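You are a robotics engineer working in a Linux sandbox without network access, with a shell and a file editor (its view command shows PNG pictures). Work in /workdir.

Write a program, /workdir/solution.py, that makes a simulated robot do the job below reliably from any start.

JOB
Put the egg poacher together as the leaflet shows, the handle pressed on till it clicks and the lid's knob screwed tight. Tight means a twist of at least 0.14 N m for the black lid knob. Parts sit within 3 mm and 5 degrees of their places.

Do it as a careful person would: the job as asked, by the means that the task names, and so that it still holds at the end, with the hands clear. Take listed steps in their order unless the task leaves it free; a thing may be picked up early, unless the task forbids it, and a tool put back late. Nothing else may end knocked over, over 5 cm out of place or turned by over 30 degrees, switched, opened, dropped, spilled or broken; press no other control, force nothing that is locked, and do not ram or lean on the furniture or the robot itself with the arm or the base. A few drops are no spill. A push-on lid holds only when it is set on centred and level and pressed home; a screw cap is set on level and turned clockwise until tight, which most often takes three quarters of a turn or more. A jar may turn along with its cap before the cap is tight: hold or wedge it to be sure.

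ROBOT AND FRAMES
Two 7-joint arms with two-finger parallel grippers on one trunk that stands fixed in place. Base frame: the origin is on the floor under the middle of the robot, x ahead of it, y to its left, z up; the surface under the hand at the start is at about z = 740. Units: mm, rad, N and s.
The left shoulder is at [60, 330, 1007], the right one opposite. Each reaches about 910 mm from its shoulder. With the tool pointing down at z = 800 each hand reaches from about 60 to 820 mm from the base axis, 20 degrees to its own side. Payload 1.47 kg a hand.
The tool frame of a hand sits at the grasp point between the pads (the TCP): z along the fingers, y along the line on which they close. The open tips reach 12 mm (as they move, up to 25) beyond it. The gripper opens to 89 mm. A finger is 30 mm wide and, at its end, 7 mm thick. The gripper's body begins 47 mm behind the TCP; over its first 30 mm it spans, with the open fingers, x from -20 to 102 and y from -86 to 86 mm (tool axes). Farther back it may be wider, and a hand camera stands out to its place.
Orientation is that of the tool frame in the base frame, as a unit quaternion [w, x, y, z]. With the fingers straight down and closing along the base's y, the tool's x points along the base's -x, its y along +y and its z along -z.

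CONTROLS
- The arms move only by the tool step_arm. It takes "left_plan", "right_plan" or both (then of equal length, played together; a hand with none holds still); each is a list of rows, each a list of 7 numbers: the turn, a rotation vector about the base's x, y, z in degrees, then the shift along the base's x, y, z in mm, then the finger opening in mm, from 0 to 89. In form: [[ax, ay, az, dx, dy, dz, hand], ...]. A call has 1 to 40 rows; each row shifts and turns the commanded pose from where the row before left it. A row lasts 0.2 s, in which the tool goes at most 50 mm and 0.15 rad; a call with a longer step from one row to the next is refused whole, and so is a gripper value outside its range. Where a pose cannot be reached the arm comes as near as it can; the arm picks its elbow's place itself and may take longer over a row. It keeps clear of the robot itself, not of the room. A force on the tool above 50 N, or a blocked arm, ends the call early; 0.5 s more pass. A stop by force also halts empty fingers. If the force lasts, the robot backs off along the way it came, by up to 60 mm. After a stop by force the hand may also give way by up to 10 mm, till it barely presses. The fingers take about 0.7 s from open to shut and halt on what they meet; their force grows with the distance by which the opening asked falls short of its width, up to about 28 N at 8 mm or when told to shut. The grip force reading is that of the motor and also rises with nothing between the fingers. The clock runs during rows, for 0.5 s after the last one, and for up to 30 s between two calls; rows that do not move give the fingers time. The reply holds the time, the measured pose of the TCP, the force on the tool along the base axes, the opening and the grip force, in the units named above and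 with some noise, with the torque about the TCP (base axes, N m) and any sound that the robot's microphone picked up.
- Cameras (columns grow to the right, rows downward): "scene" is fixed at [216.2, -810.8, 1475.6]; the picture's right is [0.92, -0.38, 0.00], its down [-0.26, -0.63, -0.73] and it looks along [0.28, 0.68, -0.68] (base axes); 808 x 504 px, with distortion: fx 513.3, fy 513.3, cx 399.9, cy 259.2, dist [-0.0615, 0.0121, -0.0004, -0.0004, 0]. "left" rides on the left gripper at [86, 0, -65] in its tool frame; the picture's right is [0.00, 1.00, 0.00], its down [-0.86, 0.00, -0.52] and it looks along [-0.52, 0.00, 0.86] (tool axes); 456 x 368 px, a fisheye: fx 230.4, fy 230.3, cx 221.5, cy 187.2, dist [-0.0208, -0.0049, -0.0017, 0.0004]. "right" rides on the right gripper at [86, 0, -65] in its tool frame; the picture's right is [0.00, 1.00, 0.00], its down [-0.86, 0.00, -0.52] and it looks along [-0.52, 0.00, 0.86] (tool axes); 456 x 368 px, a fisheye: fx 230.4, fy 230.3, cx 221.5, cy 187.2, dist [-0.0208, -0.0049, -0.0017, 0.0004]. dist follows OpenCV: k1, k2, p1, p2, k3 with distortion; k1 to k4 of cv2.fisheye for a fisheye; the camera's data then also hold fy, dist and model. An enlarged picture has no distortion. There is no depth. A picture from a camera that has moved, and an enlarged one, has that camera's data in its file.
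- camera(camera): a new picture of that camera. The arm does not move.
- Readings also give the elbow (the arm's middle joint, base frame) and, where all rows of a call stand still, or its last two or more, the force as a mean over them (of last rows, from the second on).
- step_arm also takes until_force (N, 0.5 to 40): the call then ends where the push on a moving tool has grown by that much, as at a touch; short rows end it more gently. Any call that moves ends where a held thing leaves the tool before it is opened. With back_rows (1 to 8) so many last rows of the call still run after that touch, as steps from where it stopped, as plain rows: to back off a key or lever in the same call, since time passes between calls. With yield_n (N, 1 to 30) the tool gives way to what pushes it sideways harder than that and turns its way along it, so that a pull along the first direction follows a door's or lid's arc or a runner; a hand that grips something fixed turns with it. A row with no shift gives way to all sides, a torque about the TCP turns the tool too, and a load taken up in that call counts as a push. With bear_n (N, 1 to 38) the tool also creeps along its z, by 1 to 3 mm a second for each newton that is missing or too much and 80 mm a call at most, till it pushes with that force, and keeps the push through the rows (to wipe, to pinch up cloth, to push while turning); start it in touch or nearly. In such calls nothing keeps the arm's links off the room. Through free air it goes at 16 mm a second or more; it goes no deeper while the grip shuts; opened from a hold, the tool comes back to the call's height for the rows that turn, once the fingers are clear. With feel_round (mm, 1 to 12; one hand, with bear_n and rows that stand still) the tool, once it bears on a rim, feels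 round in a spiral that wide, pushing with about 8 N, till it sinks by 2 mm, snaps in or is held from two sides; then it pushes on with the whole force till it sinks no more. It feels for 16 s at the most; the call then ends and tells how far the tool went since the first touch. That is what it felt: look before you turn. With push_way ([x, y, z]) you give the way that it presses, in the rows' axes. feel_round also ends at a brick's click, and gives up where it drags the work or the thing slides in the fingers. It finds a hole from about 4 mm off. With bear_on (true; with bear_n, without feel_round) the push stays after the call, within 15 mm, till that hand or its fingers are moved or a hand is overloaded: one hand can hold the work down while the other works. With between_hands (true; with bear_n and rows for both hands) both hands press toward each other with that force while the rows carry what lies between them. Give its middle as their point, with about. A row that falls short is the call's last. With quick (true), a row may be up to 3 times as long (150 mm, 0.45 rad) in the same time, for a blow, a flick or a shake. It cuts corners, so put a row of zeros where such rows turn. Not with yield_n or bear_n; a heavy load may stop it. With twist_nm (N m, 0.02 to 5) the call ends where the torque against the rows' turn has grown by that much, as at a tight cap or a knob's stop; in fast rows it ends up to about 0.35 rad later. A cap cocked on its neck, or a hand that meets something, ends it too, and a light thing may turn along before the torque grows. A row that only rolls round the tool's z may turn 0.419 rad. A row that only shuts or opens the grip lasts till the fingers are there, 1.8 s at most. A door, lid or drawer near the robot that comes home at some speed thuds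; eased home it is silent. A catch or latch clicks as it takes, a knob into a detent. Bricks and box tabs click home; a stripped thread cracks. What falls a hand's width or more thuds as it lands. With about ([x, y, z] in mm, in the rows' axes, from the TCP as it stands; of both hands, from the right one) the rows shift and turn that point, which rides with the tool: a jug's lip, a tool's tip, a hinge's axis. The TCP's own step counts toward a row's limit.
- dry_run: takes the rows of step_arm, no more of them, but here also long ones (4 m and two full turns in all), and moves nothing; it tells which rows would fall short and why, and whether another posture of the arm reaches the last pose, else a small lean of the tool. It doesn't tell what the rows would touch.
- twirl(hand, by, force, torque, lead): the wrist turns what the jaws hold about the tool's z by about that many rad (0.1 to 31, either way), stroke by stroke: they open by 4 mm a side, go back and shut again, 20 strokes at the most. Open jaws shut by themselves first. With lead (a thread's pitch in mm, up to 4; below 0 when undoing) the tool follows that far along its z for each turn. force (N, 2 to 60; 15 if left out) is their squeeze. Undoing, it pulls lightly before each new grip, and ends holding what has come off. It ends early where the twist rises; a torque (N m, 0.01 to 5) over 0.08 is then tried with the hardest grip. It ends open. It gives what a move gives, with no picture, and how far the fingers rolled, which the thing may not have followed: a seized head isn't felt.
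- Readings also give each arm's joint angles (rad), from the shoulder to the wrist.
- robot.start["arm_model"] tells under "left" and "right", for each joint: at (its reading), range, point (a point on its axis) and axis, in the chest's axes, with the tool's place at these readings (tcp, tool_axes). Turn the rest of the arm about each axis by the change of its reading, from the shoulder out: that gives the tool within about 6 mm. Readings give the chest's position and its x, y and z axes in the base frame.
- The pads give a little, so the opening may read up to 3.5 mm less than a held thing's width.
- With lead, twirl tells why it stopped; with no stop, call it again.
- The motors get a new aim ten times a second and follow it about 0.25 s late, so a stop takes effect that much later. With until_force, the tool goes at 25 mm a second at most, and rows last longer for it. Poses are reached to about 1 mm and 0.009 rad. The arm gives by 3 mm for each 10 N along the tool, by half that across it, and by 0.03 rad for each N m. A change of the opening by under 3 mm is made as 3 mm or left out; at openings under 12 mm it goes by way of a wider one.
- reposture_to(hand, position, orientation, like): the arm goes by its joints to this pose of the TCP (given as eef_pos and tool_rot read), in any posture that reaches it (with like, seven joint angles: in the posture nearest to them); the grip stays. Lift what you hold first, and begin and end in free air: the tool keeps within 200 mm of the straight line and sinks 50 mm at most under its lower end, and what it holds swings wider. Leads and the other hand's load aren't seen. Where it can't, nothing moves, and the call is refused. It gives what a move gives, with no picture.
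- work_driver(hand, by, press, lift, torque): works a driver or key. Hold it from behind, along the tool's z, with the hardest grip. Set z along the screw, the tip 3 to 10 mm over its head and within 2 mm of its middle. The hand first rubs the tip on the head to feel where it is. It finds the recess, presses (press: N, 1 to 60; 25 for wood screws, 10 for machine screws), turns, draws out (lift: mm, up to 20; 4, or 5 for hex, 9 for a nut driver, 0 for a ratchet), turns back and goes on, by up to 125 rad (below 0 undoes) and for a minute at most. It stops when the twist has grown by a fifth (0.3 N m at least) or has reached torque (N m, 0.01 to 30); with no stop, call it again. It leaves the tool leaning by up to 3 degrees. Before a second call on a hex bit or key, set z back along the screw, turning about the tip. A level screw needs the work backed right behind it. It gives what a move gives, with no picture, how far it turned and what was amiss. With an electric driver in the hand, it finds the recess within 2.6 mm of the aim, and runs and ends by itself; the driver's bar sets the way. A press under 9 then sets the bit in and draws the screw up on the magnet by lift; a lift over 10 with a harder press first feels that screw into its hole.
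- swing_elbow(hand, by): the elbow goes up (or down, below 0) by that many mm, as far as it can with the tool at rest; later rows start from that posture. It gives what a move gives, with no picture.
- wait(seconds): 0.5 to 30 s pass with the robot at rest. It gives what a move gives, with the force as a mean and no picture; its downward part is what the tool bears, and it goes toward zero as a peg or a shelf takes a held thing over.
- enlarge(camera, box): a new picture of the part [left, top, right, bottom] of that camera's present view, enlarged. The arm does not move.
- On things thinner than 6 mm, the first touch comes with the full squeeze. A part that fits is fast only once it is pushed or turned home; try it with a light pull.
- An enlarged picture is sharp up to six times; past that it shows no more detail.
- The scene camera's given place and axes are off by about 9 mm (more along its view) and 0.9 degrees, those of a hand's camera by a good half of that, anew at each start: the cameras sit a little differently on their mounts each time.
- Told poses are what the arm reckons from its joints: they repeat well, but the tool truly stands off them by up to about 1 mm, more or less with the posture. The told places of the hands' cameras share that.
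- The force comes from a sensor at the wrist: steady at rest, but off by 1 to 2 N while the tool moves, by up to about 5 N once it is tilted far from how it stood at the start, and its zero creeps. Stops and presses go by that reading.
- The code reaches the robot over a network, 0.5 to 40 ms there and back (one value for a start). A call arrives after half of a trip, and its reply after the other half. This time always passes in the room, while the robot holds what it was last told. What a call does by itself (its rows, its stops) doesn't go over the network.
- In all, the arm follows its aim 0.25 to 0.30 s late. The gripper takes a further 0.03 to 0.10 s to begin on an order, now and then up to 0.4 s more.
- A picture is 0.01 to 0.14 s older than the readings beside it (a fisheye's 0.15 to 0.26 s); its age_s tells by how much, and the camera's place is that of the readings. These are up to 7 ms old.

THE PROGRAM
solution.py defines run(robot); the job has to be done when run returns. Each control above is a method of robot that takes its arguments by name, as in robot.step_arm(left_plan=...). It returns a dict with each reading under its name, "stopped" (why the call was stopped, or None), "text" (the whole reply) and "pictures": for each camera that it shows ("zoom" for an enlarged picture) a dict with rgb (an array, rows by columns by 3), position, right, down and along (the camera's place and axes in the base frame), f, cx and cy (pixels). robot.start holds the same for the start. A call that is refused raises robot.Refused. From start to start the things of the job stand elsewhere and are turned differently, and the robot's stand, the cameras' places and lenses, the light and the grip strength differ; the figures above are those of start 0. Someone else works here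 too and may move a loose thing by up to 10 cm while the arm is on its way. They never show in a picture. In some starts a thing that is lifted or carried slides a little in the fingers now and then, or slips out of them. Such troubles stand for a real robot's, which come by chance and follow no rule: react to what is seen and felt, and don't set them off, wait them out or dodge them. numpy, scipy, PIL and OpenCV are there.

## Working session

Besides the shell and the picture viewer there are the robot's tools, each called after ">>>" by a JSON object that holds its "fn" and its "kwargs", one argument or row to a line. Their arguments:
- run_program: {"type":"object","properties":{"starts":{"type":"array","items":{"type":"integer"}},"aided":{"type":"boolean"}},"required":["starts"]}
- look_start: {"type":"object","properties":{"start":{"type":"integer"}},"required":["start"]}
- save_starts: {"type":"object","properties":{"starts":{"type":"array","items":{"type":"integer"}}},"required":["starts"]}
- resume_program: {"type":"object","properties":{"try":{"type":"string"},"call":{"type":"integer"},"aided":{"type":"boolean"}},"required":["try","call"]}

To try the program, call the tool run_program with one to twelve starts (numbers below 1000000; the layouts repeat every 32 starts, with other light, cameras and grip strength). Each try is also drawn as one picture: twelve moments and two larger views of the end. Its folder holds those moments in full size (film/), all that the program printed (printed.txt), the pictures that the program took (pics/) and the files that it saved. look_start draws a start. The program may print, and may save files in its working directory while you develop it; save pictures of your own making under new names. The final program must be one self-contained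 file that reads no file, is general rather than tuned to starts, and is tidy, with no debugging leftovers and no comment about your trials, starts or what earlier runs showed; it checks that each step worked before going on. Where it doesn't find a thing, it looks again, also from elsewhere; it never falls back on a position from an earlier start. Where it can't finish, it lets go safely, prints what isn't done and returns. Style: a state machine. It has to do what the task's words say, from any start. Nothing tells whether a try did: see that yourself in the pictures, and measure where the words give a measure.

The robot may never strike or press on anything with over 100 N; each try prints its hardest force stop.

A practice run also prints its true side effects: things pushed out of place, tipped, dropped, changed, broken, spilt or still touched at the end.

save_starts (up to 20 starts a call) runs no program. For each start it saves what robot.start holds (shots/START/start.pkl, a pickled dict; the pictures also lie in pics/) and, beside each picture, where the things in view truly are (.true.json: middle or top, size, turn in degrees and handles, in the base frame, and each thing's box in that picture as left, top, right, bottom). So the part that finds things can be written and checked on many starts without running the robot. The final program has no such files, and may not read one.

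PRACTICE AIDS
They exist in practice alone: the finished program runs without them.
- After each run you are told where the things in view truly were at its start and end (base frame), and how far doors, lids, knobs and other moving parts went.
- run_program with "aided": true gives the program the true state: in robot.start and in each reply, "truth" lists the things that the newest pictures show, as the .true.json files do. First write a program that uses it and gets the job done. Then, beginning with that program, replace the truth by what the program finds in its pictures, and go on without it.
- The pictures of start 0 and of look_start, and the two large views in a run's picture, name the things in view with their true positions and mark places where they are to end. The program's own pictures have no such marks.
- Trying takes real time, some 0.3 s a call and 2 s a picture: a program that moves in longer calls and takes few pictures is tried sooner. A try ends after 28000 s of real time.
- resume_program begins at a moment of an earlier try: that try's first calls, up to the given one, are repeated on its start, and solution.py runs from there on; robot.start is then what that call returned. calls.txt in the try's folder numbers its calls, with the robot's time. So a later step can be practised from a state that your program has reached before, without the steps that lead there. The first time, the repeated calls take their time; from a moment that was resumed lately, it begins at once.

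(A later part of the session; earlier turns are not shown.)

```bash
cd /workdir; cat src/e_motion.py src/f_eyes.py src/g_plan.py
```

```text
# --------------------------------------------------------------------------------- travel

LOWEST_TRAVEL = TABLE_Z + 62


class Motion:
    """Takes one hand at a time over the table, clear of what stands on it."""

    def __init__(self, scene, hands):
        self.scene, self.hands = scene, hands

    def body(self, hand, tool):
        """Points on the hand and its load, with the tool at this pose."""
        points = gripper_points(round(hand.opening))
        if hand.load:
            points = np.vstack([points, Part(hand.load.kind, hand.held).points[::3]])
        return apply(tool, points)

    def room(self, hand, tool):
        points = self.body(hand, tool)
        parts = self.scene.assembly() + self.scene.others(hand.load)
        return min(self.scene.clearance(points, parts), points[:, 2].min() - LOWEST_TRAVEL + 25)

    def lifted(self, hand, tool, height):
        return hand.within_reach(shifted(tool, z=max(0, height - self.body(hand, tool)[:, 2].min())))

    def cross(self, hand, goal):
        """Goes up, across and down, as low as is safe; by way of a nearer point if need be."""
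        best = -np.inf, None
        for drawn_in, rise in product((0, 90, 180), (0, 25, 70, 100)):
            route = [self.lifted(hand, end, LOWEST_TRAVEL + rise) for end in (hand.pose, goal)]
            if drawn_in:
                route[1:1] = [shifted(end, x=-min(drawn_in, max(0, end[0, 3] - 480))) for end in route]
            across = hand.path(route, 30)[len(hand.path(route[:1], 30)):]
            room = min(self.room(hand, tool) for tool in across)
            if room > best[0] + 2:
                best = room, route
            if room > 18:
                break
        if best[0] < 0:
            raise Trouble(f"no free way for the {hand.name} hand")
        hand.move(*best[1], goal)

    def park(self, hand):
        if apart(hand.pose, hand.home)[0] > 5:
            self.cross(hand, hand.home)

    def travel(self, hand, goal):
        for other in self.hands:
            if other is not hand:
                self.park(other)
        self.cross(hand, goal)


# --------------------------------------------------------------------------------- seeing

GOOD_FIT = 0.45


def on_steel(solids):
    """The solids as they show against the pan, where there is no green behind them."""
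    return [replace(solid, edge="any") if solid.edge in ("steel", "hole") else solid for solid in solids]


class Eyes:
    """Finds and measures things with the hands' cameras."""

    def __init__(self, scene, hands, motion):
        self.scene, self.hands, self.motion = scene, hands, motion
        self.wide_views = []
        self.surveys = 0
        self.pan_seen_by = None     # each arm has errors of its own, so each measures for itself

    # The whole table.

    def survey(self):
        """Looks over the table with both hands, from other places each time."""
        dx, dy, dz = ((0, 0, 0), (-50, 40, -40), (20, -40, -30))[self.surveys % 3]
        self.surveys += 1
        self.wide_views = []
        for hand in self.hands:
            for x, y, z, twist in ((540, 330, 1080, -90), (620, 400, 1040, 0),
                                   (620, 100, 1040, 0), (540, 230, 1080, 90)):
                self.motion.travel(hand, hand.within_reach(hand.join(
                    [x + dx, (y + dy) * hand.side, z + dz, 0, 0, 0, twist * hand.side])))
                self.wide_views.append(hand.look())
        self.map_table()

    def map_table(self):
        scene, table = self.scene, TableMap(self.wide_views)
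        scene.corners, scene.leaflet = table.corners, table.find_leaflet()
        pose = table.find(PAN)
        if pose is None:
            raise Trouble("the pan is not found")
        scene.pan, self.pan_seen_by = Part(PAN, pose), None
        for part in scene.assembly()[1:]:
            table.erase(part.points, 10)
        poses = [(kind, table.find(kind)) for kind in PARTS for _ in range(scene.missing(kind))]
        scene.loose = [Part(kind, pose) for kind, pose in poses if pose is not None]

    def calibrate(self, hand):
        """Learns how the camera sits, by looking at one large part from all round."""
        def poses(part):
            for twist, spot in ((135, (10, -25, 170)), (45, (40, 40, 180)), (0, (100, 0, 250)),
                                (-45, (30, -40, 170)), (-135, (10, 25, 170))):
                facing = bearing(part.middle - hand.shoulder) + twist * hand.side
                above = (*part.pose[:2, 3], TABLE_Z + (50 if part.kind is PAN else 0))
                yield hand.within_reach(tool_pose(above, facing) @ pose_of(-np.array(spot)))

        def effort(part):
            distance = np.linalg.norm((part.middle - hand.shoulder)[:2])
            return abs(distance - 480) + (150 if part.kind is PAN else 0)

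        part = min(self.scene.of(LID) + self.scene.of(RACK) + [self.scene.pan], key=effort)
        views = []
        for pose in poses(part):
            self.motion.travel(hand, pose)
            views.append(hand.look(part.points, 18))
        pose, matched = calibrate(views, part.kind, part.pose)
        if matched < 0.25:
            hand.camera.mount = np.eye(4)
            raise Trouble(f"the {part.kind.name} is not where it was")
        hand.camera.calibrated = True

    # Single parts.

    def nearest_hand(self, part):
        return min(self.hands, key=lambda hand: np.linalg.norm(part.middle - hand.shoulder))

    def look_down_on(self, hand, part, margin):
        """A picture of the part from as straight above as the hand can manage."""
        middle, size = part.middle, np.ptp(part.points, axis=0).max() / 2 + margin
        options = []
        for facing, pitch, extra in product(range(0, 360, 30), (0, 15, 30), (0, 30, 70)):
            distance = min(60 + 1.5 * size, 260) + extra
            slant = max(pitch, np.degrees(np.arctan(size / distance)) - 12)
            ray = pose_of(turn=(0, -slant, 0))[:3, 2]
            tool = tool_pose(middle, facing, pitch) @ pose_of(-EYE_IN_TOOL - distance * ray)
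            turn = abs(hand.twist(tool) - hand.twist(hand.pose))
            options.append((hand.strain(tool) + turn / 150 + pitch / 30 + extra / 30, tool))
        cost, tool = cheapest(options, lambda tool: 0 if self.motion.room(hand, tool) > 20 else np.inf)
        if tool is None:
            raise Trouble(f"the {hand.name} hand can't get over the {part.kind.name}")
        self.motion.travel(hand, tool)
        return hand.look(part.points, margin)

    def accept(self, part, fit):
        if fit.quality < GOOD_FIT:
            raise Trouble(f"the {part.kind.name} is not where it was expected")
        part.pose = fit.pose

    def fit_cup(self, view, pose, reach):
        *body, tab = CUP.solids
        pose = fit_standing([view], CUP, pose, reach, solids=body).pose
        pose = best_yaw(view, pose, body[:1], replace(tab, edge="black", layer=0))
        return fit_standing([view], CUP, pose, 0)

    def inspect(self, hand, part):
        """Measures a part that is known only roughly."""
        view = self.look_down_on(hand, part, 15)
        if part.kind is CUP:
            fit = self.fit_cup(view, part.pose, 15)
        else:
            poses = [part.pose]
            if part.kind is HANDLE:
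                poses.append(part.pose @ upright(2 * HANDLE_MIDDLE, yaw=180))
            fits = [fit_standing([view], part.kind, pose, 14, 6) for pose in poses]
            fit = max(fits, key=lambda fit: fit.quality)
        self.accept(part, fit)

    def confirm(self, hand, part):
        """Measures the part again from just above it."""
        solids = part.kind.solids if part.pose[2, 3] < TABLE_Z + 10 else on_steel(part.kind.solids)
        turn = {CUP: 1, HANDLE: 3, RACK: 3}.get(part.kind, 0)
        self.accept(part, fit_outline([hand.look(part.points, 8)], solids, part.pose,
                                      (6, 6, 0, 0, 0, 0), (8, 8, 0.3, 0, 0, turn)))

    def measure_pan(self, hand):
        if self.pan_seen_by is not hand:
            pan, solids = self.scene.pan, PAN.solids
            if not self.scene.missing(HANDLE):
                solids = solids[:1] + [solid.moved(SEATS[HANDLE][0], 0) for solid in HANDLE.solids]
            view = self.look_down_on(hand, Part(replace(PAN, solids=solids), pan.pose), 15)
            self.accept(pan, fit_standing([view], PAN, pan.pose, 12, 4, solids))
            self.pan_seen_by = hand

    def measure_load(self, hand):
        """Finds how the part lies in the fingers; it may have slid."""
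        part = hand.load
        part.pose = hand.pose @ hand.held
        view = hand.look(part.points, 8)
        solids = part.kind.solids if part.gap([self.scene.pan]) > -20 else on_steel(part.kind.solids)
        pivot = inverse(hand.held) @ pose_of((0, 0, 15))
        turn = {CUP: 12, RACK: 12}.get(part.kind, 0)
        fit = fit_outline([view], solids, part.pose, (5, 0, 5, 0, 0, turn),
                          (3, 0.5, 1, 0.5, 2, turn or 0.3 * bool(part.kind.symmetry)), pivot)
        self.accept(part, fit)
        hand.held = inverse(hand.pose) @ part.pose

    def measure_seated(self, hand, part):
        """Measures a part that has been put on the pan."""
        view = self.look_down_on(hand, part, 8)
        if part.kind is CUP:
            self.accept(part, self.fit_cup(view, part.pose, 4))
        else:
            solids = on_steel(RACK.solids[1:]) if part.kind is RACK else part.kind.solids[:1]
            self.accept(part, fit_standing([view], part.kind, part.pose, 5, 5, solids))


# ------------------------------------------------------------------------------- planning

def cheapest(options, extra):
    """The best of (cost, option) pairs, where extra(option) adds a cost that is slow to find."""
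    best = np.inf, None
    for cost, option in sorted(options, key=lambda pair: pair[0]):
        if cost >= best[0]:
            break
        best = min(best, (cost + extra(option), option), key=lambda pair: pair[0])
    return best


@dataclass(eq=False)
class Grip:
    """A way to hold a part."""
    hand: Hand
    kind: Kind
    facing: float
    pitch: float
    along: float = 0    # from the part's origin
    skew: float = 0     # by which the closing fingers turn the part

    def __post_init__(self):
        kind, (c, s) = self.kind, heading(self.pitch)
        past = kind.grip_z - kind.tip_z
        height = max(kind.grip_z, kind.floor_z + past * c + 15 * abs(s))
        self.tool = (tool_pose((self.along, 0, height), self.facing, self.pitch)
                     @ pose_of((0, 0, past - fingertip(kind.width))))
        self.turn = upright(self.along, yaw=self.skew) @ upright(-self.along)
        self.opening = min(89, round(kind.opening + 0.9 * abs(self.skew)))

    def taking(self, pose):
        """The tool's pose for taking a part at this pose."""
        return pose @ self.turn @ self.tool


class Planner:
    """Chooses hands, grips and places that the arms reach with ease and that leave room."""

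    def __init__(self, scene, hands):
        self.scene, self.hands = scene, hands

    def strain(self, hand, tool):
        return (hand.strain(tool) + hand.strain(shifted(tool, z=45))) / 2

    def crowding(self, tool, opening, obstacles):
        points = gripper_points(opening)
        placed = apply(tool, points)
        room = min(self.scene.clearance(placed, obstacles), placed[points[:, 2] < -30, 2].min() - TABLE_Z - 10)
        return max(0, 14 - room) / 2 if room > 2 else np.inf

    def taking_costs(self, part, grips):
        options = []
        for grip in grips:
            tool = grip.taking(part.pose)
            cost = self.strain(grip.hand, tool)
            if cost < np.inf:
                cost += self.crowding(tool, grip.opening, self.scene.obstacles(part))
                turn = abs(grip.hand.twist(tool) - grip.hand.twist(grip.hand.pose))
                options.append((cost + abs(grip.pitch) / 10 + abs(grip.skew) / 4 + turn / 400, grip))
        return [(cost, grip) for cost, grip in options if cost < np.inf]

    def direct(self, part, stand_in=None):
        """The cost, and the grip and seat, for taking a part to the pan in one go."""
        kind, source = part.kind, stand_in or part
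        facings = (0, 180) if kind in (CUP, HANDLE) else range(0, 360, 20)
        grips = [Grip(hand, kind, facing, pitch)
                 for hand, facing, pitch in product(self.hands, facings, kind.pitches)]
        options = [(cost + self.strain(grip.hand, seat @ grip.tool) + abs(grip.pitch) / 8
                    + abs(grip.hand.twist(seat @ grip.tool) - grip.hand.twist(grip.taking(source.pose))) / 400,
                    (grip, seat))
                   for cost, grip in self.taking_costs(source, grips) for seat in self.scene.seats(kind)]
        return cheapest(options, lambda way: self.crowding(
            way[1] @ way[0].tool, way[0].opening, self.scene.others(part)))

    def free_places(self, part):
        """Poses on the bare table for the part, those that suit both arms first."""
        scene = self.scene
        others = scene.others(part) + scene.assembly() + [scene.handle_room()]
        spots = sorted(product(range(310, 700, 30), range(-480, 481, 30)),
                       key=lambda spot: np.hypot(spot[0] - 440, 0.6 * spot[1]))
        centre = upright(-HANDLE_MIDDLE if part.kind is HANDLE else 0)
        for spot in spots:
            trials = [Part(part.kind, upright(*spot, TABLE_Z, yaw) @ centre) for yaw in range(0, 360, 30)]
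            poses = [trial.pose for trial in trials if trial.gap(others) > 30
                     and scene.inside_table(trial.points).min() > 25 and scene.clearance(trial.points) > 25]
            if poses:
                yield poses

    def relay(self, part):
        """The cost, and the grip and place, for moving a part to where it is easy to take."""
        kind = part.kind
        pitches = [pitch for pitch in (0, 10, -10, 20, -20, 30, 40, 50) if kind is not LID or pitch <= 20]
        holds = (product((0, 180), pitches, (0, 45, 90, 135), (0, 15, -15, 30, -30)) if kind is HANDLE
                 else product(range(0, 360, 15), pitches))
        grips = [Grip(hand, kind, *hold) for hold in holds for hand in self.hands]
        takes = sorted(self.taking_costs(part, grips), key=lambda pair: pair[0])[:8]
        return self.best_place(part, takes)

    def best_place(self, part, takes):
        """The cost, and the grip and place, for setting a part down with one of these grips."""
        obstacles = self.scene.others(part) + self.scene.assembly()

        def afterwards(way):
            grip, pose = way
            cost = self.crowding(pose @ grip.tool, grip.opening, obstacles)
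            if cost < np.inf:
                was, part.pose = part.pose, pose
                cost += max(0, self.direct(part)[0] - 3)
                part.pose = was
            return cost

        best = np.inf, None
        for rank, poses in zip(range(40), self.free_places(part)):
            if not takes or best[0] < takes[0][0] + 0.5 + rank / 10:
                break
            options = [(cost + self.strain(grip.hand, pose @ grip.tool)
                        + abs(grip.hand.twist(pose @ grip.tool)) / 400, (grip, pose))
                       for cost, grip in takes for pose in poses]
            options = sorted([option for option in options if option[0] < best[0]], key=lambda pair: pair[0])
            best = min(best, cheapest(options[:4], afterwards), key=lambda pair: pair[0])
        return best

    def escape(self, part):
        """The shortest level shift that takes the part from under what overhangs it."""
        scene = self.scene
        if part.pose[2, 3] < TABLE_Z + 10:
            for distance in range(0, 130, 5):
                trials = [Part(part.kind, shifted(part.pose, *distance * heading(way)))
                          for way in range(0, 360, 20)]
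                best = max(trials, key=lambda trial: min(trial.gap(scene.assembly()),
                                                         trial.gap(scene.others(part)) + 6))
                if best.gap(scene.assembly()) > 4:
                    return best.pose[:3, 3] - part.pose[:3, 3]
        return np.zeros(3)

    def press_poses(self):
        """Two hands with their poses: one holds the pan down, one presses on the handle's head."""
        pan = self.scene.pan.pose

        def options(hand, spots, facings):
            for spot, facing, pitch in product(spots, facings, (0, 12, -12)):
                tool = (tool_pose(apply(pan, spot), yaw_of(pan) + facing, pitch)
                        @ pose_of((15 * np.sign(pitch), 0, -fingertip(0))))
                cost = self.strain(hand, tool) + abs(pitch) / 5 + abs(hand.twist(tool)) / 300 + max(0, spot[0] + 55) / 30 * (spot[0] < 0)
                if cost < np.inf:
                    yield cost + self.crowding(tool, 0, self.scene.loose), hand, tool

        def nearness(pair):
            first, second = (apply(tool, gripper_points(0)[::2]) for _, tool in pair)
            distance = np.linalg.norm(first[:, None] - second, axis=2).min()
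            return max(0, 110 - distance) / 10 if distance > 40 else np.inf

        floor = [(-55, 0, PAN_FLOOR), (-35, 40, PAN_FLOOR), (-35, -40, PAN_FLOOR)]
        head = [(LUG_RADIUS, 0, BRACKET_TOP + HANDLE_TOP)]
        pairs = [(hold[0] + press[0], (hold[1:], press[1:]))
                 for holder, presser in (self.hands, self.hands[::-1])
                 for hold, press in product(options(holder, floor, range(0, 360, 30)),
                                            options(presser, head, range(0, 360, 30)))]
        pair = cheapest(pairs, nearness)[1]
        if pair is None:
            raise Trouble("the hands can't both reach the pan")
        return pair
```

```bash
cd /workdir; cat src/h_job.py; cat dev/suffix.py; ls dev; ls; ls runs 2>/dev/null | tail -20
```

```text
# ------------------------------------------------------------------------------- handling

EASY = 7        # a plan that costs more than this is replaced by a relay, if there is one
TIGHT = 0.26    # N m


def search_pattern(step, rings):
    """Offsets on a grid, from the middle outward."""
    grid = [np.array(cell) * step for cell in product(range(-rings, rings + 1), repeat=2)]
    return sorted((cell for cell in grid if np.hypot(*cell) < (rings + 0.3) * step), key=np.linalg.norm)


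class Handling:
    """Takes parts, carries them and puts them down."""

    def __init__(self, scene, motion, eyes, planner):
        self.scene, self.motion, self.eyes, self.planner = scene, motion, eyes, planner

    def take(self, part, grip):
        hand, kind = grip.hand, part.kind
        hover = max(part.top + 14, LOWEST_TRAVEL) - part.pose[2, 3] - kind.tip_z
        hand.grip(grip.opening)
        self.motion.travel(hand, shifted(grip.taking(part.pose), z=hover))
        self.eyes.confirm(hand, part)
        tool = grip.taking(part.pose)
        hand.move(shifted(tool, z=hover))
        if hand.lower(tool):
            raise Trouble(f"the fingers met something beside the {kind.name}")
        hand.grip(0)
        if not kind.width - 6 < hand.opening < kind.width + 4:
            raise Trouble(f"the fingers did not get hold of the {kind.name}")
        hand.load, hand.held = part, inverse(hand.pose) @ part.pose @ grip.turn
        hand.held[1, 3] = inverse(grip.tool)[1, 3]
        escape = self.planner.escape(part)
        if escape.any():
            hand.rise(2)
            if hand.follow(hand.path([shifted(hand.pose, *escape)], 4), until_force=5):
                raise Trouble(f"the {kind.name} is stuck")
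        hand.move(hand.within_reach(shifted(hand.pose, z=max(25, LOWEST_TRAVEL - part.pose[2, 3]))), speed=15)
        self.eyes.measure_load(hand)

    def carry(self, hand, goal, height):
        """Brings the load over its goal."""
        self.motion.travel(hand, hand.within_reach(shifted(goal, z=height) @ inverse(hand.held)))

    def let_go(self, hand):
        part = hand.load
        hand.rise(0.5)
        hand.grip(min(84, part.kind.opening))
        hand.load = None
        hand.rise(max(15, part.top + 15 - self.motion.body(hand, hand.pose)[:, 2].min()))

    def put(self, hand, goal, highest):
        """Lowers the load to its goal by touch, and lets go if it has come to rest there."""
        part = hand.load
        tool = goal @ inverse(hand.held)
        hand.move(shifted(tool, z=hand.pose[2, 3] - tool[2, 3]))
        touched = hand.lower(tool, beyond=8)
        height = (hand.pose @ hand.held)[2, 3] - goal[2, 3]
        note(f"put {part.kind.name}: touched {touched} at {height:.1f}")
        if not touched or height > highest:
            raise Trouble(f"the {part.kind.name} did not come to rest at its place")
        part.pose = goal
        self.let_go(hand)

    def set_down(self, hand, place):
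        self.carry(hand, place, LOWEST_TRAVEL - TABLE_Z)
        self.eyes.measure_load(hand)
        self.put(hand, place, 6)

    def relay(self, part, way):
        grip, place = way
        self.take(part, grip)
        self.set_down(grip.hand, place)

    def fetch(self, part):
        """Takes a part so that it can be seated, after a relay if need be. Gives hand and seat."""
        planner, eyes = self.planner, self.eyes
        if part.pose[2, 3] < TABLE_Z + 10:
            eyes.inspect(eyes.nearest_hand(part), part)
        cost, way = planner.direct(part)
        note(f"{part.kind.name} direct {cost:.1f}", way)
        if cost > EASY:
            relay_cost, relay = planner.relay(part)
            note(f"{part.kind.name} relay {relay_cost:.1f}", relay)
            if relay_cost < cost:
                self.relay(part, relay)
                eyes.inspect(relay[0].hand, part)
                cost, way = planner.direct(part)
                note(f"{part.kind.name} direct {cost:.1f}", way)
        if way is None:
            raise Trouble(f"the {part.kind.name} is out of reach")
        grip, seat = way
        in_pan = inverse(self.scene.pan.pose) @ seat
        if part.kind is not KNOB:
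            eyes.measure_pan(grip.hand)
        self.take(part, grip)
        return grip.hand, self.scene.pan.pose @ in_pan

    def turn_cup(self, hand, cup, seat):
        """Turns a cup in its hole. The fingers feel the rack, then just catch the flange above it."""
        error = np.clip(wrap(yaw_of(cup.pose) - yaw_of(seat)), -24, 24)
        spot = (*cup.pose[:2, 3], TABLE_Z + RACK_SEAT + 2 + fingertip(80))
        tool = min((tool_pose(spot, yaw_of(seat) + error / 2 + facing, pitch)
                    for facing, pitch in product((0, 180), CUP.pitches)), key=lambda tool: hand.strain(tool) + tilt_of(tool))
        hand.grip(80)
        self.motion.travel(hand, shifted(tool, z=40))
        if not hand.lower(tool, beyond=4) or hand.pose[2, 3] > tool[2, 3] + 3.5:
            raise Trouble("the fingers did not get down beside the cup")
        hand.rise(fingertip(CUP.width) - fingertip(80) + 0.8)
        hand.grip(CUP.width - 4)
        hand.play([[0, 0, -error / 4, 0, 0, 0]] * 4)
        hand.grip(80)
        hand.rise(40)

    def slip_over(self, hand, goal, peg, step, rings):
        """Feels for the spot at which the load sinks over a peg that stands this high above its goal."""
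        for offset in search_pattern(step, rings):
            tool = goal @ upright(*offset) @ inverse(hand.held)
            hand.settle(shifted(tool, z=peg + 3))
            hand.lower(tool, beyond=3, force=3)
            height = (hand.pose @ hand.held)[2, 3] - goal[2, 3]
            note(f"poke {offset} height {height:.1f} at {(inverse(goal) @ hand.pose @ hand.held)[:2, 3].round(2)}")
            if height < peg - 4:
                return
            hand.rise(3)
        raise Trouble(f"the {hand.load.kind.name} does not go on")


# ------------------------------------------------------------------------------------ job

class State(Enum):
    SURVEY = auto()
    CALIBRATE = auto()
    MAKE_ROOM = auto()
    HOOK_HANDLE = auto()
    PRESS_HANDLE = auto()
    SEAT_RACK = auto()
    SEAT_CUP = auto()
    SEAT_LID = auto()
    SET_KNOB = auto()
    SCREW_KNOB = auto()
    RECOVER = auto()
    DONE = auto()
    GIVE_UP = auto()


class Job:
    """The state machine. Each state does one step, checks it and names the next state."""

    def __init__(self, robot):
        readings = dict(robot.start)
        self.refusal = robot.Refused
        self.hands = [Hand(robot, name, readings) for name in ("left", "right")]
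        self.scene = Scene()
        self.motion = Motion(self.scene, self.hands)
        self.planner = Planner(self.scene, self.hands)
        self.eyes = Eyes(self.scene, self.hands, self.motion)
        self.handling = Handling(self.scene, self.motion, self.eyes, self.planner)
        self.clicked = self.tight = False

    def run(self):
        state, troubles = State.SURVEY, 0
        while state not in (State.DONE, State.GIVE_UP):
            try:
                state = getattr(self, state.name.lower())()
            except (Trouble, self.refusal) as trouble:
                print(f"{state.name}: {trouble}")
                troubles += 1
                state = State.RECOVER if troubles < MOST_TROUBLES else State.GIVE_UP
        self.withdraw()

    def next_step(self):
        scene = self.scene
        for due, state in ((not all(hand.camera.calibrated for hand in self.hands), State.CALIBRATE),
                           (scene.missing(HANDLE) and self.in_the_way(), State.MAKE_ROOM),
                           (scene.missing(HANDLE), State.HOOK_HANDLE),
                           (not self.clicked, State.PRESS_HANDLE),
                           (scene.missing(RACK), State.SEAT_RACK),
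                           (scene.missing(CUP), State.SEAT_CUP),
                           (scene.missing(LID), State.SEAT_LID),
                           (scene.missing(KNOB), State.SET_KNOB),
                           (not self.tight, State.SCREW_KNOB)):
            if due:
                return state
        return State.DONE

    def in_the_way(self):
        """The parts that would lie under the handle once it is on."""
        return [part for part in self.scene.loose
                if part.kind is not HANDLE and part.gap([self.scene.handle_room()]) < 10]

    def choose(self, kind):
        parts = self.scene.of(kind)
        if not parts:
            raise Trouble(f"no {kind.name} is found")
        return min(parts, key=lambda part: part.middle[0])

    def survey(self):
        self.eyes.survey()
        return self.next_step()

    def calibrate(self):
        for hand in self.hands[::-1]:
            if not hand.camera.calibrated:
                self.eyes.calibrate(hand)
        self.eyes.map_table()
        return self.next_step()

    def make_room(self):
        part = self.in_the_way()[0]
        self.eyes.inspect(self.eyes.nearest_hand(part), part)
        way = self.planner.relay(part)[1]
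        if way is None:
            raise Trouble(f"the {part.kind.name} can't be moved out of the handle's way")
        self.handling.relay(part, way)
        return self.next_step()

    def hook_handle(self):
        handle = self.choose(HANDLE)
        hand, seat = self.handling.fetch(handle)
        views = []
        for side in (-50, 50):
            self.handling.carry(hand, seat @ upright(y=side), 35)
            views.append(hand.look(apply(self.scene.pan.pose, PAN.solids[1].points), 6))
        pan = self.scene.pan
        self.eyes.accept(pan, fit_outline(views, [PAN.solids[0].moved(np.eye(4), 1), PAN.solids[1]], pan.pose, (3, 3, 0, 0, 0, 0),
                                          (5, 5, 0.3, 0, 0, 0.5), upright(LUG_RADIUS, 0, LUG_TOP)))
        self.eyes.measure_load(hand)
        seat = self.scene.seats(HANDLE)[0]
        self.handling.carry(hand, seat, 35)
        self.handling.slip_over(hand, seat, LUG_TOP - BRACKET_TOP, 0.5, 3)
        handle.pose = seat
        self.handling.let_go(hand)
        self.scene.seat(handle)
        return self.next_step()

    def press_handle(self):
        (holder, hold), (presser, press) = self.planner.press_poses()
        note("press", holder.name, round(holder.twist(hold)), round(tilt_of(hold)), round(presser.twist(press)), round(tilt_of(press)))
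        for hand in self.hands:
            hand.grip(0)
        self.motion.travel(holder, shifted(hold, z=PAN_RIM + 25))
        if not holder.lower(hold, beyond=5) or holder.pose[2, 3] > hold[2, 3] + 4:
            raise Trouble("the pan's floor is not where it was expected")
        holder.play([[0] * 6] * 4, bear_n=20, bear_on=True, push_way=[0, 0, -1])
        self.motion.cross(presser, shifted(press, z=25))
        if not presser.lower(press, beyond=4):
            raise Trouble("the handle is not on the lug")
        note("head at", round(presser.pose[2, 3] - press[2, 3], 1))
        presser.play([[0] * 6] * 8, bear_n=34, push_way=[0, 0, -1])
        note("pressed", presser.readings.get("heard"), presser.read("contact_force"), holder.read("contact_force"), (presser.pose[:3, 3] - press[:3, 3]).round(1))
        self.clicked = "snap" in str(presser.readings.get("heard"))
        presser.rise(40)
        self.motion.park(presser)
        holder.rise(PAN_RIM + 25)
        self.eyes.pan_seen_by = None
        if not self.clicked:
            raise Trouble("the handle did not click")
        return self.next_step()

    def seat_part(self, kind, highest):
        part = self.choose(kind)
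        for _ in range(3):
            hand, seat = self.handling.fetch(part)
            self.handling.carry(hand, seat, self.scene.pan.top + 18 - seat[2, 3])
            self.eyes.measure_load(hand)
            self.handling.put(hand, seat, highest)
            self.eyes.measure_seated(hand, part)
            distance, angle = apart(part.pose, seat)
            note(f"{kind.name} off by {distance:.1f} mm {angle:.1f} deg")
            for _ in range(4):
                if kind is CUP and distance < 2.5 and angle >= 3:
                    self.handling.turn_cup(hand, part, seat)
                    self.eyes.measure_seated(hand, part)
                    distance, angle = apart(part.pose, seat)
                    note(f"{kind.name} turned, off by {distance:.1f} mm {angle:.1f} deg")
            if distance < 2.5 and (angle < 3 or not kind.symmetry):
                self.scene.seat(part)
                return self.next_step()
        raise Trouble(f"the {kind.name} does not sit right")

    def seat_rack(self):
        return self.seat_part(RACK, 2.5)

    def seat_cup(self):
        return self.seat_part(CUP, 8)

    def seat_lid(self):
        return self.seat_part(LID, 2.5)

    def set_knob(self):
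        knob = self.choose(KNOB)
        hand, seat = self.handling.fetch(knob)
        lid = next(part for part in self.scene.assembly() if part.kind is LID)
        seat[:2, 3] = lid.pose[:2, 3]
        views = []
        for turn in (-30, 30):
            self.handling.carry(hand, seat @ upright(yaw=turn), 45)
            views.append(hand.look(apply(lid.pose, LID.solids[1].points), 12))
        self.eyes.accept(lid, fit_outline(views, on_steel(LID.solids[1:]), lid.pose, (5, 5, 0, 0, 0, 0), (5, 5, 0.3, 0, 0, 0)))
        self.eyes.measure_load(hand)
        seat[:2, 3] = lid.pose[:2, 3]
        self.handling.carry(hand, seat, 30)
        self.handling.slip_over(hand, seat, STUD_TOP - LID_BOSS, 0.8, 3)
        knob.pose = hand.pose @ hand.held
        self.handling.let_go(hand)
        self.scene.seat(knob)
        self.screwer = hand
        return self.next_step()

    def screw_knob(self):
        hand = self.screwer
        knob = next(part for part in self.scene.assembly() if part.kind is KNOB)
        spot = (knob.pose @ Grip(hand, KNOB, 0, 0).tool)[:3, 3]
        start = hand.join([*spot, 0, 0, 0, 150])
        self.motion.travel(hand, shifted(start, z=35))
        if hand.lower(start):
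            raise Trouble("the fingers met something beside the knob")
        for stroke in range(8):
            hand.grip(0)
            stopped = hand.play([[0, 0, -12, 0, 0, 0]] * 25, bear_n=15 if stroke else 6, twist_nm=TIGHT)
            note("stroke", stopped, round(hand.twist(hand.pose)), hand.read("ft_torque"), hand.read("contact_force"), round(hand.pose[2, 3] - TABLE_Z, 1))
            hand.rise(4 if stroke else 1.5)
            hand.grip(52)
            if stopped:
                self.tight = True
                break
            turned = 150 - hand.twist(hand.pose)
            hand.play([[0, 0, turned / 15, 0, 0, 0]] * 15)
        hand.rise(40)
        if not self.tight:
            raise Trouble("the knob does not get tight")
        return self.next_step()

    def recover(self):
        for hand in self.hands:
            if hand.load and hand.opening > hand.load.kind.width - 8:
                part = hand.load
                hand.rise(20)
                grip = Grip(hand, part.kind, 0, 0)
                grip.tool = inverse(hand.held)
                way = self.planner.best_place(part, [(0, grip)])[1]
                if way is not None:
                    self.handling.set_down(hand, way[1])
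            hand.load = None
            hand.grip(max(hand.asked_opening, 60))
        return State.SURVEY

    def withdraw(self):
        for hand in self.hands:
            self.motion.park(hand)


MOST_TROUBLES = 6


def run(robot):
    Job(robot).run()


# ======================= development only: recorder =======================
import pickle as _pickle, traceback as _tb, time as _time, sys as _sys, builtins as _bi
np.set_printoptions(precision=2, suppress=True, linewidth=200)
_run = run
_NOTES = open('notes.txt', 'w'); _FITS = []
def _short(a):
    if isinstance(a, tuple) and a and isinstance(a[0], Grip):
        g, p = a; return f'{g.hand.name} f{g.facing} p{g.pitch} a{g.along} s{g.skew} -> {p[:2,3].round()} yaw {yaw_of(p):.0f}'
    return a
def note(*a): _bi.print(f'[{len(REC.log)-1}]', *map(_short, a), file=_NOTES, flush=True)
def print(*a): _bi.print(f'[{len(REC.log)-1}]', *a); note('!!', *a)
_KEY = {'pan':'poaching pan','lid':'poacher lid','rack':'rack','handle':'handle','cup':'poaching cup','knob':'knob'}
def _truth_error(kind, pose):
    T = next((r['truth'] for _, _, r in REC.log[::-1] if r.get('pictures') and r.get('truth')), None)
    T = [t for t in T or [] if _KEY[kind.name] in t['name'] and not (kind is LID and 'knob' in t['name'])]
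    if not T: return ''
    c = apply(pose, [{'pan':23.4,'handle':68.7}.get(kind.name,0),0,{'pan':32,'handle':9,'rack':16,'cup':21.6,'lid':26.7,'knob':14}[kind.name]])
    t = min(T, key=lambda t: np.linalg.norm(t['centre'] - c))
    return f"err {(c - t['centre']).round(1)}" + (f" yaw {wrap(yaw_of(pose) - t['yaw'], kind.symmetry):.1f}" if kind.symmetry else '') + (f" tilt {t['tilt']}/{tilt_of(pose):.0f}" if t['tilt'] or tilt_of(pose) > 1.5 else '')
_fit_outline = fit_outline
def fit_outline(views, solids, pose, *a, **k):
    fit = _fit_outline(views, solids, pose, *a, **k); fit.info = (views, solids, pose); return fit
_accept = Eyes.accept
def _acc(self, part, fit):
    views, solids, pose = fit.info; who = _sys._getframe(1).f_code.co_name
    d = inverse(pose) @ fit.pose
    note(f'  fit#{len(_FITS)} {who} {part.kind.name} q {fit.quality:.2f} n {fit.visible} moved {d[:3,3].round(1)} {turn_between(np.eye(4), d).round(1)}', _truth_error(part.kind, fit.pose))
    _FITS.append(dict(who=who, kind=part.kind.name, calls=[v.call for v in views], mount=views[0].camera.mount.copy(), solids=[vars(s) for s in solids], start=pose, pose=fit.pose, q=fit.quality))
    return _accept(self, part, fit)
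Eyes.accept = _acc
_view = Hand.view
def _v(self, picture):
    v = _view(self, picture); v.call = len(REC.log) - 1; return v
Hand.view = _v
_calibrate = calibrate
def calibrate(views, kind, pose):
    r = _calibrate(views, kind, pose); m = views[0].camera.mount
    note('calibrated on', kind.name, round(r[1], 2), m[:3,3].round(2), turn_between(np.eye(4), m).round(2), 'z', round(r[0][2,3], 2), _truth_error(kind, r[0])); return r
_map = Eyes.map_table
def _m(self):
    _map(self); s = self.scene
    note('map', s.corners.round().astype(int).tolist(), 'leaflet', None if s.leaflet is None else (s.leaflet[:2,3].round(), round(yaw_of(s.leaflet))), [(p.kind.name, *p.pose[:2,3].round().astype(int).tolist()) for p in [s.pan] + s.loose])
Eyes.map_table = _m
for _s in State:
    if hasattr(Job, _s.name.lower()):
        def _wrap(f, name):
            def g(self): note('==', name); return f(self)
            return g
        setattr(Job, _s.name.lower(), _wrap(getattr(Job, _s.name.lower()), _s.name))
class _Rec:
    def __init__(s, robot):
        s._r = robot; s.start = robot.start; s.Refused = robot.Refused; s.log = [('start', {}, s._strip(robot.start))]
    def _strip(s, reply):
        d = dict(reply)
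        if d.get('pictures'):
            d['pictures'] = {k: {**v, 'rgb': cv2.imencode('.png', np.ascontiguousarray(v['rgb']))[1]} for k, v in d['pictures'].items()}
        return d
    def __getattr__(s, name):
        def call(**k):
            try: r = getattr(s._r, name)(**k)
            except s._r.Refused as e:
                s.log.append((name, k, {'refused': str(e)})); raise
            s.log.append((name, k, s._strip(r)))
            if r.get('stopped') and 'asked' not in r['stopped']: note('   stop', r['stopped'])
            if r.get('heard'): note('   heard', r['heard'])
            for key in r:
                if ('reach' in key or 'short' in key) and name != 'swing_elbow': note('   ', key, r[key])
            return r
        return call
def run(robot):
    global REC
    REC = _Rec(robot); t0 = _time.process_time()
    try: _run(REC)
    except Exception: _tb.print_exc(limit=-3); _tb.print_exc(file=_NOTES)
    finally:
        print('end; cpu', round(_time.process_time() - t0)); _pickle.dump(REC.log, open('log.pkl', 'wb')); _pickle.dump(_FITS, open('fits.pkl', 'wb')); _NOTES.close()
build.sh
cal1.py
cal2.py
cal3.py
cal4.py
cmd.py
e1.py
ed.py
fits.py
geo.py
joints.py
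layouts.py
load.py
mont.py
suffix.py
surveys.py
t_cal.py
t_map.py
xlib.py
__pycache__
dev
pics
runs
shots
solution.py
src
start0
017_start11
017_start12
017_start13
017_start14
017_start2
017_start4
017_start5
017_start7
017_start8
017_start9
018_start1
018_start5
019_start0
019_start2
019_start3
019_start4
019_start6
019_start7
019_start8
019_start9
```

```bash
cd /workdir; cat runs/019_start4/notes.txt | cut -c1-230
```

```text
[0] == SURVEY
[21] map [[185, -688], [185, 622], [1050, 622], [1050, -688]] leaflet (array([840., -12.]), 3) [('pan', 580, -28), ('lid', 482, 235), ('rack', 672, -315), ('cup', 638, 498), ('cup', 518, 408), ('cup', 680, 220), ('cup', 740, -5), 
[21] == CALIBRATE
[32] calibrated on rack 0.68 [4.14 0.01 8.37] [-0.3  -0.4   0.18] z 740.13 err [-0.2 -0.4  0.1] yaw -0.0
[46] calibrated on lid 0.82 [ 4.91 -2.61 -3.53] [ 0.23 -0.34 -0.49] z 739.97 err [ 0.3 -0.9  0.7]
[46] map [[1040, -682], [187, -680], [191, 624], [1044, 622]] leaflet (array([838., -10.]), 0) [('pan', 582, -30), ('lid', 485, 232), ('rack', 670, -315), ('cup', 640, 495), ('cup', 520, 408), ('cup', 682, 218), ('cup', 740, -10),
[46] == HOOK_HANDLE
[46] !! HOOK_HANDLE: no handle is found
[46] == RECOVER
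[46] == SURVEY
[64] map [[1040, -682], [190, -682], [190, 625], [1040, 625]] leaflet (array([840., -12.]), 0) [('pan', 582, -28), ('lid', 485, 232), ('rack', 670, -315), ('cup', 638, 498), ('cup', 520, 408), ('cup', 682, 220), ('cup', 740, -12),
[64] == HOOK_HANDLE
[64] !! HOOK_HANDLE: no handle is found
[64] == RECOVER
[64] == SURVEY
[84] map [[188, -680], [188, 620], [1040, 620], [1040, -680]] leaflet (array([838., -10.]), 0) [('pan', 582, -30), ('lid', 485, 232), ('rack', 670, -315), ('handle', 503, -525), ('cup', 640, 495), ('cup', 520, 408), ('cup', 682, 2
[84] == HOOK_HANDLE
[86]   fit#0 inspect handle q 0.75 n 254 moved [ 3.4 10.7 -0.2] [0.  0.  2.6] err [ 0.1  0.9 -0.2] yaw 0.6
[86] handle direct 0.5 right f180 p0 a0 s0 -> [ 668. -128.] yaw -49
[88]   fit#1 measure_pan pan q 0.95 n 219 moved [-1.5 -1.9 -0.2] [0.  0.  0.8] err [-0.3 -0.6 -0.2] yaw -0.2
[92]   fit#2 confirm handle q 1.00 n 237 moved [ 0.7  0.9 -0. ] [ 0.   0.  -0.3] err [-0.8  0.7 -0.3] yaw 0.3
[98]   fit#3 measure_load handle q 0.76 n 106 moved [0.5 0.4 0. ] [-0.  -0.2  0.1] err [-1.4  0.   0. ] yaw 0.4
[103]   fit#4 hook_handle pan q 0.87 n 171 moved [-0.7  0.5  0.2] [0.  0.  0.1] err [-0.4  0.3 -0. ] yaw -0.2
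[104]   fit#5 measure_load handle q 1.00 n 112 moved [-1.3 -0.1  0.1] [ 0.  0. -0.] err [0.7 0.3 0.2] yaw -0.1
[110] poke [0. 0.] height 11.2 at [-0.05  0.37]
[115] poke [-0.5  0. ] height 10.9 at [0.01 0.7 ]
[118] poke [ 0.  -0.5] height 1.0 at [0.83 0.1 ]
[121] == PRESS_HANDLE
[121] press left 75 0 23 0
[131] head at 0.8
[132]    heard snap
[132] pressed snap [-12.5  -3.7  32.9] [-2.5  1.2 21.4] [ 3.1  0.8 -0.6]
[135] == SEAT_RACK
[138]   fit#6 inspect rack q 0.81 n 688 moved [-1.5  0.8 -0.2] [ 0.  0. -1.] err [ 0.1 -0.4 -0.2] yaw -0.0
[138] rack direct 0.1 right f280 p0 a0 s0 -> [580. -29.] yaw 132
[140]   fit#7 measure_pan pan q 0.92 n 380 moved [ 0.4  0.9 -0.5] [0.  0.  0.9] err [ 0.8  0.8 -0.5] yaw -0.3
[143]   fit#8 confirm rack q 0.82 n 612 moved [ 0.1  0.2 -0. ] [0.  0.  0.1] err [-0.1 -0.3 -0.2] yaw 0.1
[148]   fit#9 measure_load rack q 0.86 n 407 moved [-0.   0.2  0.9] [0.1 0.1 0. ] err [-0.  -0.2  0.5] yaw 0.1
[150]   fit#10 measure_load rack q 0.82 n 410 moved [ 0.2 -0.5  0.7] [ 0.2 -0.   0. ] err [0.1 0.  0.7] yaw 0.5
[152] put rack: touched True at 1.4
[157]   fit#11 measure_seated rack q 0.93 n 549 moved [0.6 0.1 0.4] [0.  0.  0.4] err [-0.5  0.3 -0. ] yaw 0.1
[157] rack off by 0.7 mm 0.4 deg
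[157] == SEAT_CUP
[160]   fit#12 inspect cup q 0.78 n 298 moved [-0.2  0.1 -0.8] [0.  0.  0.6] err [-0.2 -1.1 -0.4] yaw 27.9
[160] cup direct 0.2 left f0 p0 a0 s0 -> [579. -83.] yaw -92
[163]   fit#13 measure_pan pan q 0.95 n 311 moved [ 1.9 -0.6 -0.4] [0.  0.  0.2] err [ 1.8 -0.9 -0.8] yaw -0.1
[167]   fit#14 confirm cup q 0.74 n 298 moved [ 0.5 -0.7 -0.2] [0.  0.  0.5] err [ 0.5 -1.5 -0.6] yaw 28.4
[172]   fit#15 measure_load cup q 0.43 n 257 moved [-0.1 -0.5 -0.2] [-0.3  1.5  0.1] err [ 0.4  0.  -1.5] yaw 28.5
[172] !! SEAT_CUP: the cup is not where it was expected
[172] == RECOVER
[175]   fit#16 measure_load cup q 0.59 n 268 moved [ 1.  -0.2  0.2] [-0.   0.1  0.1] err [ 0.1 -1.1 -1.6] yaw 28.0
[177] put cup: touched True at -1.5
[181] == SURVEY
[198] map [[188, -682], [188, 622], [1040, 622], [1040, -682]] leaflet (array([838., -10.]), 0) [('pan', 582, -28), ('lid', 485, 232), ('cup', 640, 498), ('cup', 682, 218), ('cup', 740, -10), ('cup', 435, 60), ('knob', 792, -148)]
[198] == SEAT_CUP
[202]   fit#17 inspect cup q 0.80 n 298 moved [-0.1 -0.2 -0.9] [ 0.   0.  -0.3] err [-0.9 -0.7 -0.4] yaw -26.2
[202] cup direct 2.4 right f180 p-8 a0 s0 -> [580. -82.] yaw -93
[206]   fit#18 measure_pan pan q 0.92 n 380 moved [-0.1 -2.8 -0.5] [0. 0. 1.] err [ 0.3  0.6 -0.5] yaw -0.0
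[209]   fit#19 confirm cup q 0.62 n 297 moved [-0.8  0.8  0.2] [0. 0. 0.] err [-0.2  0.2 -0.2] yaw -26.2
[214]   fit#20 measure_load cup q 0.63 n 270 moved [-0.1  0.3  0.1] [ 0.4 -0.  -4.8] err [ 0.   0.6 -0.8] yaw -31.0
[216]   fit#21 measure_load cup q 0.67 n 269 moved [-0.  -0.2 -0.1] [-0.1 -0.  -0.2] err [-0.2  0.2 -0.5] yaw -30.3
[218] put cup: touched True at 6.7
[223]   fit#22 measure_seated cup q 0.98 n 299 moved [-0. -0. -0.] [0.  0.  0.4] err [0.2 0.  0. ] yaw 0.3
[223] cup off by 1.8 mm 32.4 deg
[234]   fit#23 measure_seated cup q 0.94 n 299 moved [-0. -0. -0.] [0.  0.  1.1] err [-0.6  0.   0. ] yaw -0.6
[234] cup turned, off by 1.4 mm 13.5 deg
[243]   fit#24 measure_seated cup q 0.91 n 298 moved [-0.   0.  -0.1] [ 0.   0.  -1.1] err [-0.3  0.3 -0.1] yaw -0.2
[243] cup turned, off by 1.8 mm 3.9 deg
[253]   fit#25 measure_seated cup q 0.99 n 299 moved [-0. -0. -0.] [0.  0.  1.9] err [-0.2  0.1 -0.2] yaw 0.3
[253] cup turned, off by 2.6 mm 1.4 deg
[253] cup direct 0.0 right f180 p0 a0 s0 -> [578. -83.] yaw -92
[256]   fit#26 confirm cup q 0.81 n 301 moved [ 0.2 -0.   0.2] [ 0.  0. -0.] err [-0.2 -0.1 -0. ] yaw 0.3
[259]    stop stopped in row 1 (right hand): the force on the tool passed its limit at 50 N (the readings are from after the stop); the commanded pose is now the measured one
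[259] !! SEAT_CUP: stopped in row 1 (right hand): the force on the tool passed its limit at 50 N (the readings are from after the stop); the commanded pose is now the measured one
[259] == RECOVER
[260] == SURVEY
[279] map [[190, -682], [190, 622], [1040, 622], [1040, -682]] leaflet (array([838., -12.]), 0) [('pan', 605, -22), ('lid', 485, 232), ('cup', 638, 498), ('cup', 682, 222), ('cup', 738, -2), ('knob', 785, -135)]
[279] == SEAT_CUP
[283]   fit#27 inspect cup q 0.84 n 298 moved [-0.2  0.1 -0.8] [ 0.   0.  -0.6] err [ 0.  -1.5 -0.4] yaw 1.2
[283] cup direct 0.3 left f0 p0 a0 s0 -> [604.  32.] yaw 91
[286]   fit#28 measure_pan pan q 0.90 n 337 moved [ 3.5 -1.5 -0.5] [ 0.   0.  -0.1] err [ 2.3 -1.3 -0.5] yaw -0.1
[290]   fit#29 confirm cup q 0.81 n 298 moved [-0.4 -1.  -0.1] [ 0.   0.  -1.1] err [ 0.6 -2.3 -0.5] yaw 0.2
[295]   fit#30 measure_load cup q 0.67 n 267 moved [ 0.  -1.   0.2] [-0.3  0.4 -1.9] err [ 0.7 -1.4 -1.1] yaw -1.8
[297]   fit#31 measure_load cup q 0.55 n 265 moved [-1.  -0.3 -0.1] [ 0.1 -1.1  1.3] err [ 0.3 -2.  -0.9] yaw -0.1 tilt 1/1
[299] put cup: touched True at 5.2
[304]   fit#32 measure_seated cup q 0.86 n 298 moved [-0.1  0.  -0.1] [0.  0.  0.4] err [ 0.8 -2.1 -0.1] yaw -0.6
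[304] cup off by 0.4 mm 0.5 deg
[304] == SEAT_CUP
[306]   fit#33 inspect cup q 0.90 n 298 moved [-0.1 -0.2 -0.6] [0.  0.  1.8] err [ 0.8 -1.8 -0.2] yaw -0.3
[306] cup direct 1.0 left f0 p0 a0 s0 -> [607. -80.] yaw -89
[309]   fit#34 confirm cup q 0.86 n 299 moved [-0.2  0.7 -0.3] [0. 0. 0.] err [ 0.4 -1.1 -0.5] yaw -0.3
[314]   fit#35 measure_load cup q 0.64 n 270 moved [ 0.5 -0.7  0.2] [-0.2 -0.2 -1.8] err [ 1.  -0.9 -1.1] yaw -2.1 tilt 1/0
[317]   fit#36 measure_load cup q 0.56 n 271 moved [-0.3  0.7  0.5] [ 0.1 -0.5  3. ] err [-0.8 -0.1 -1.1] yaw 1.1 tilt 1/0
[319] put cup: touched True at 14.3
[319] !! SEAT_CUP: the cup did not come to rest at its place
[319] == RECOVER
[322]   fit#37 measure_load cup q 0.22 n 256 moved [ 3.6 -0.2 -0.3] [0.  1.1 5.7] err [ 2.8 -1.7 -1.2] yaw 6.3 tilt 9/1
[322] !! RECOVER: the cup is not where it was expected
[323] !! end; cpu 29
```

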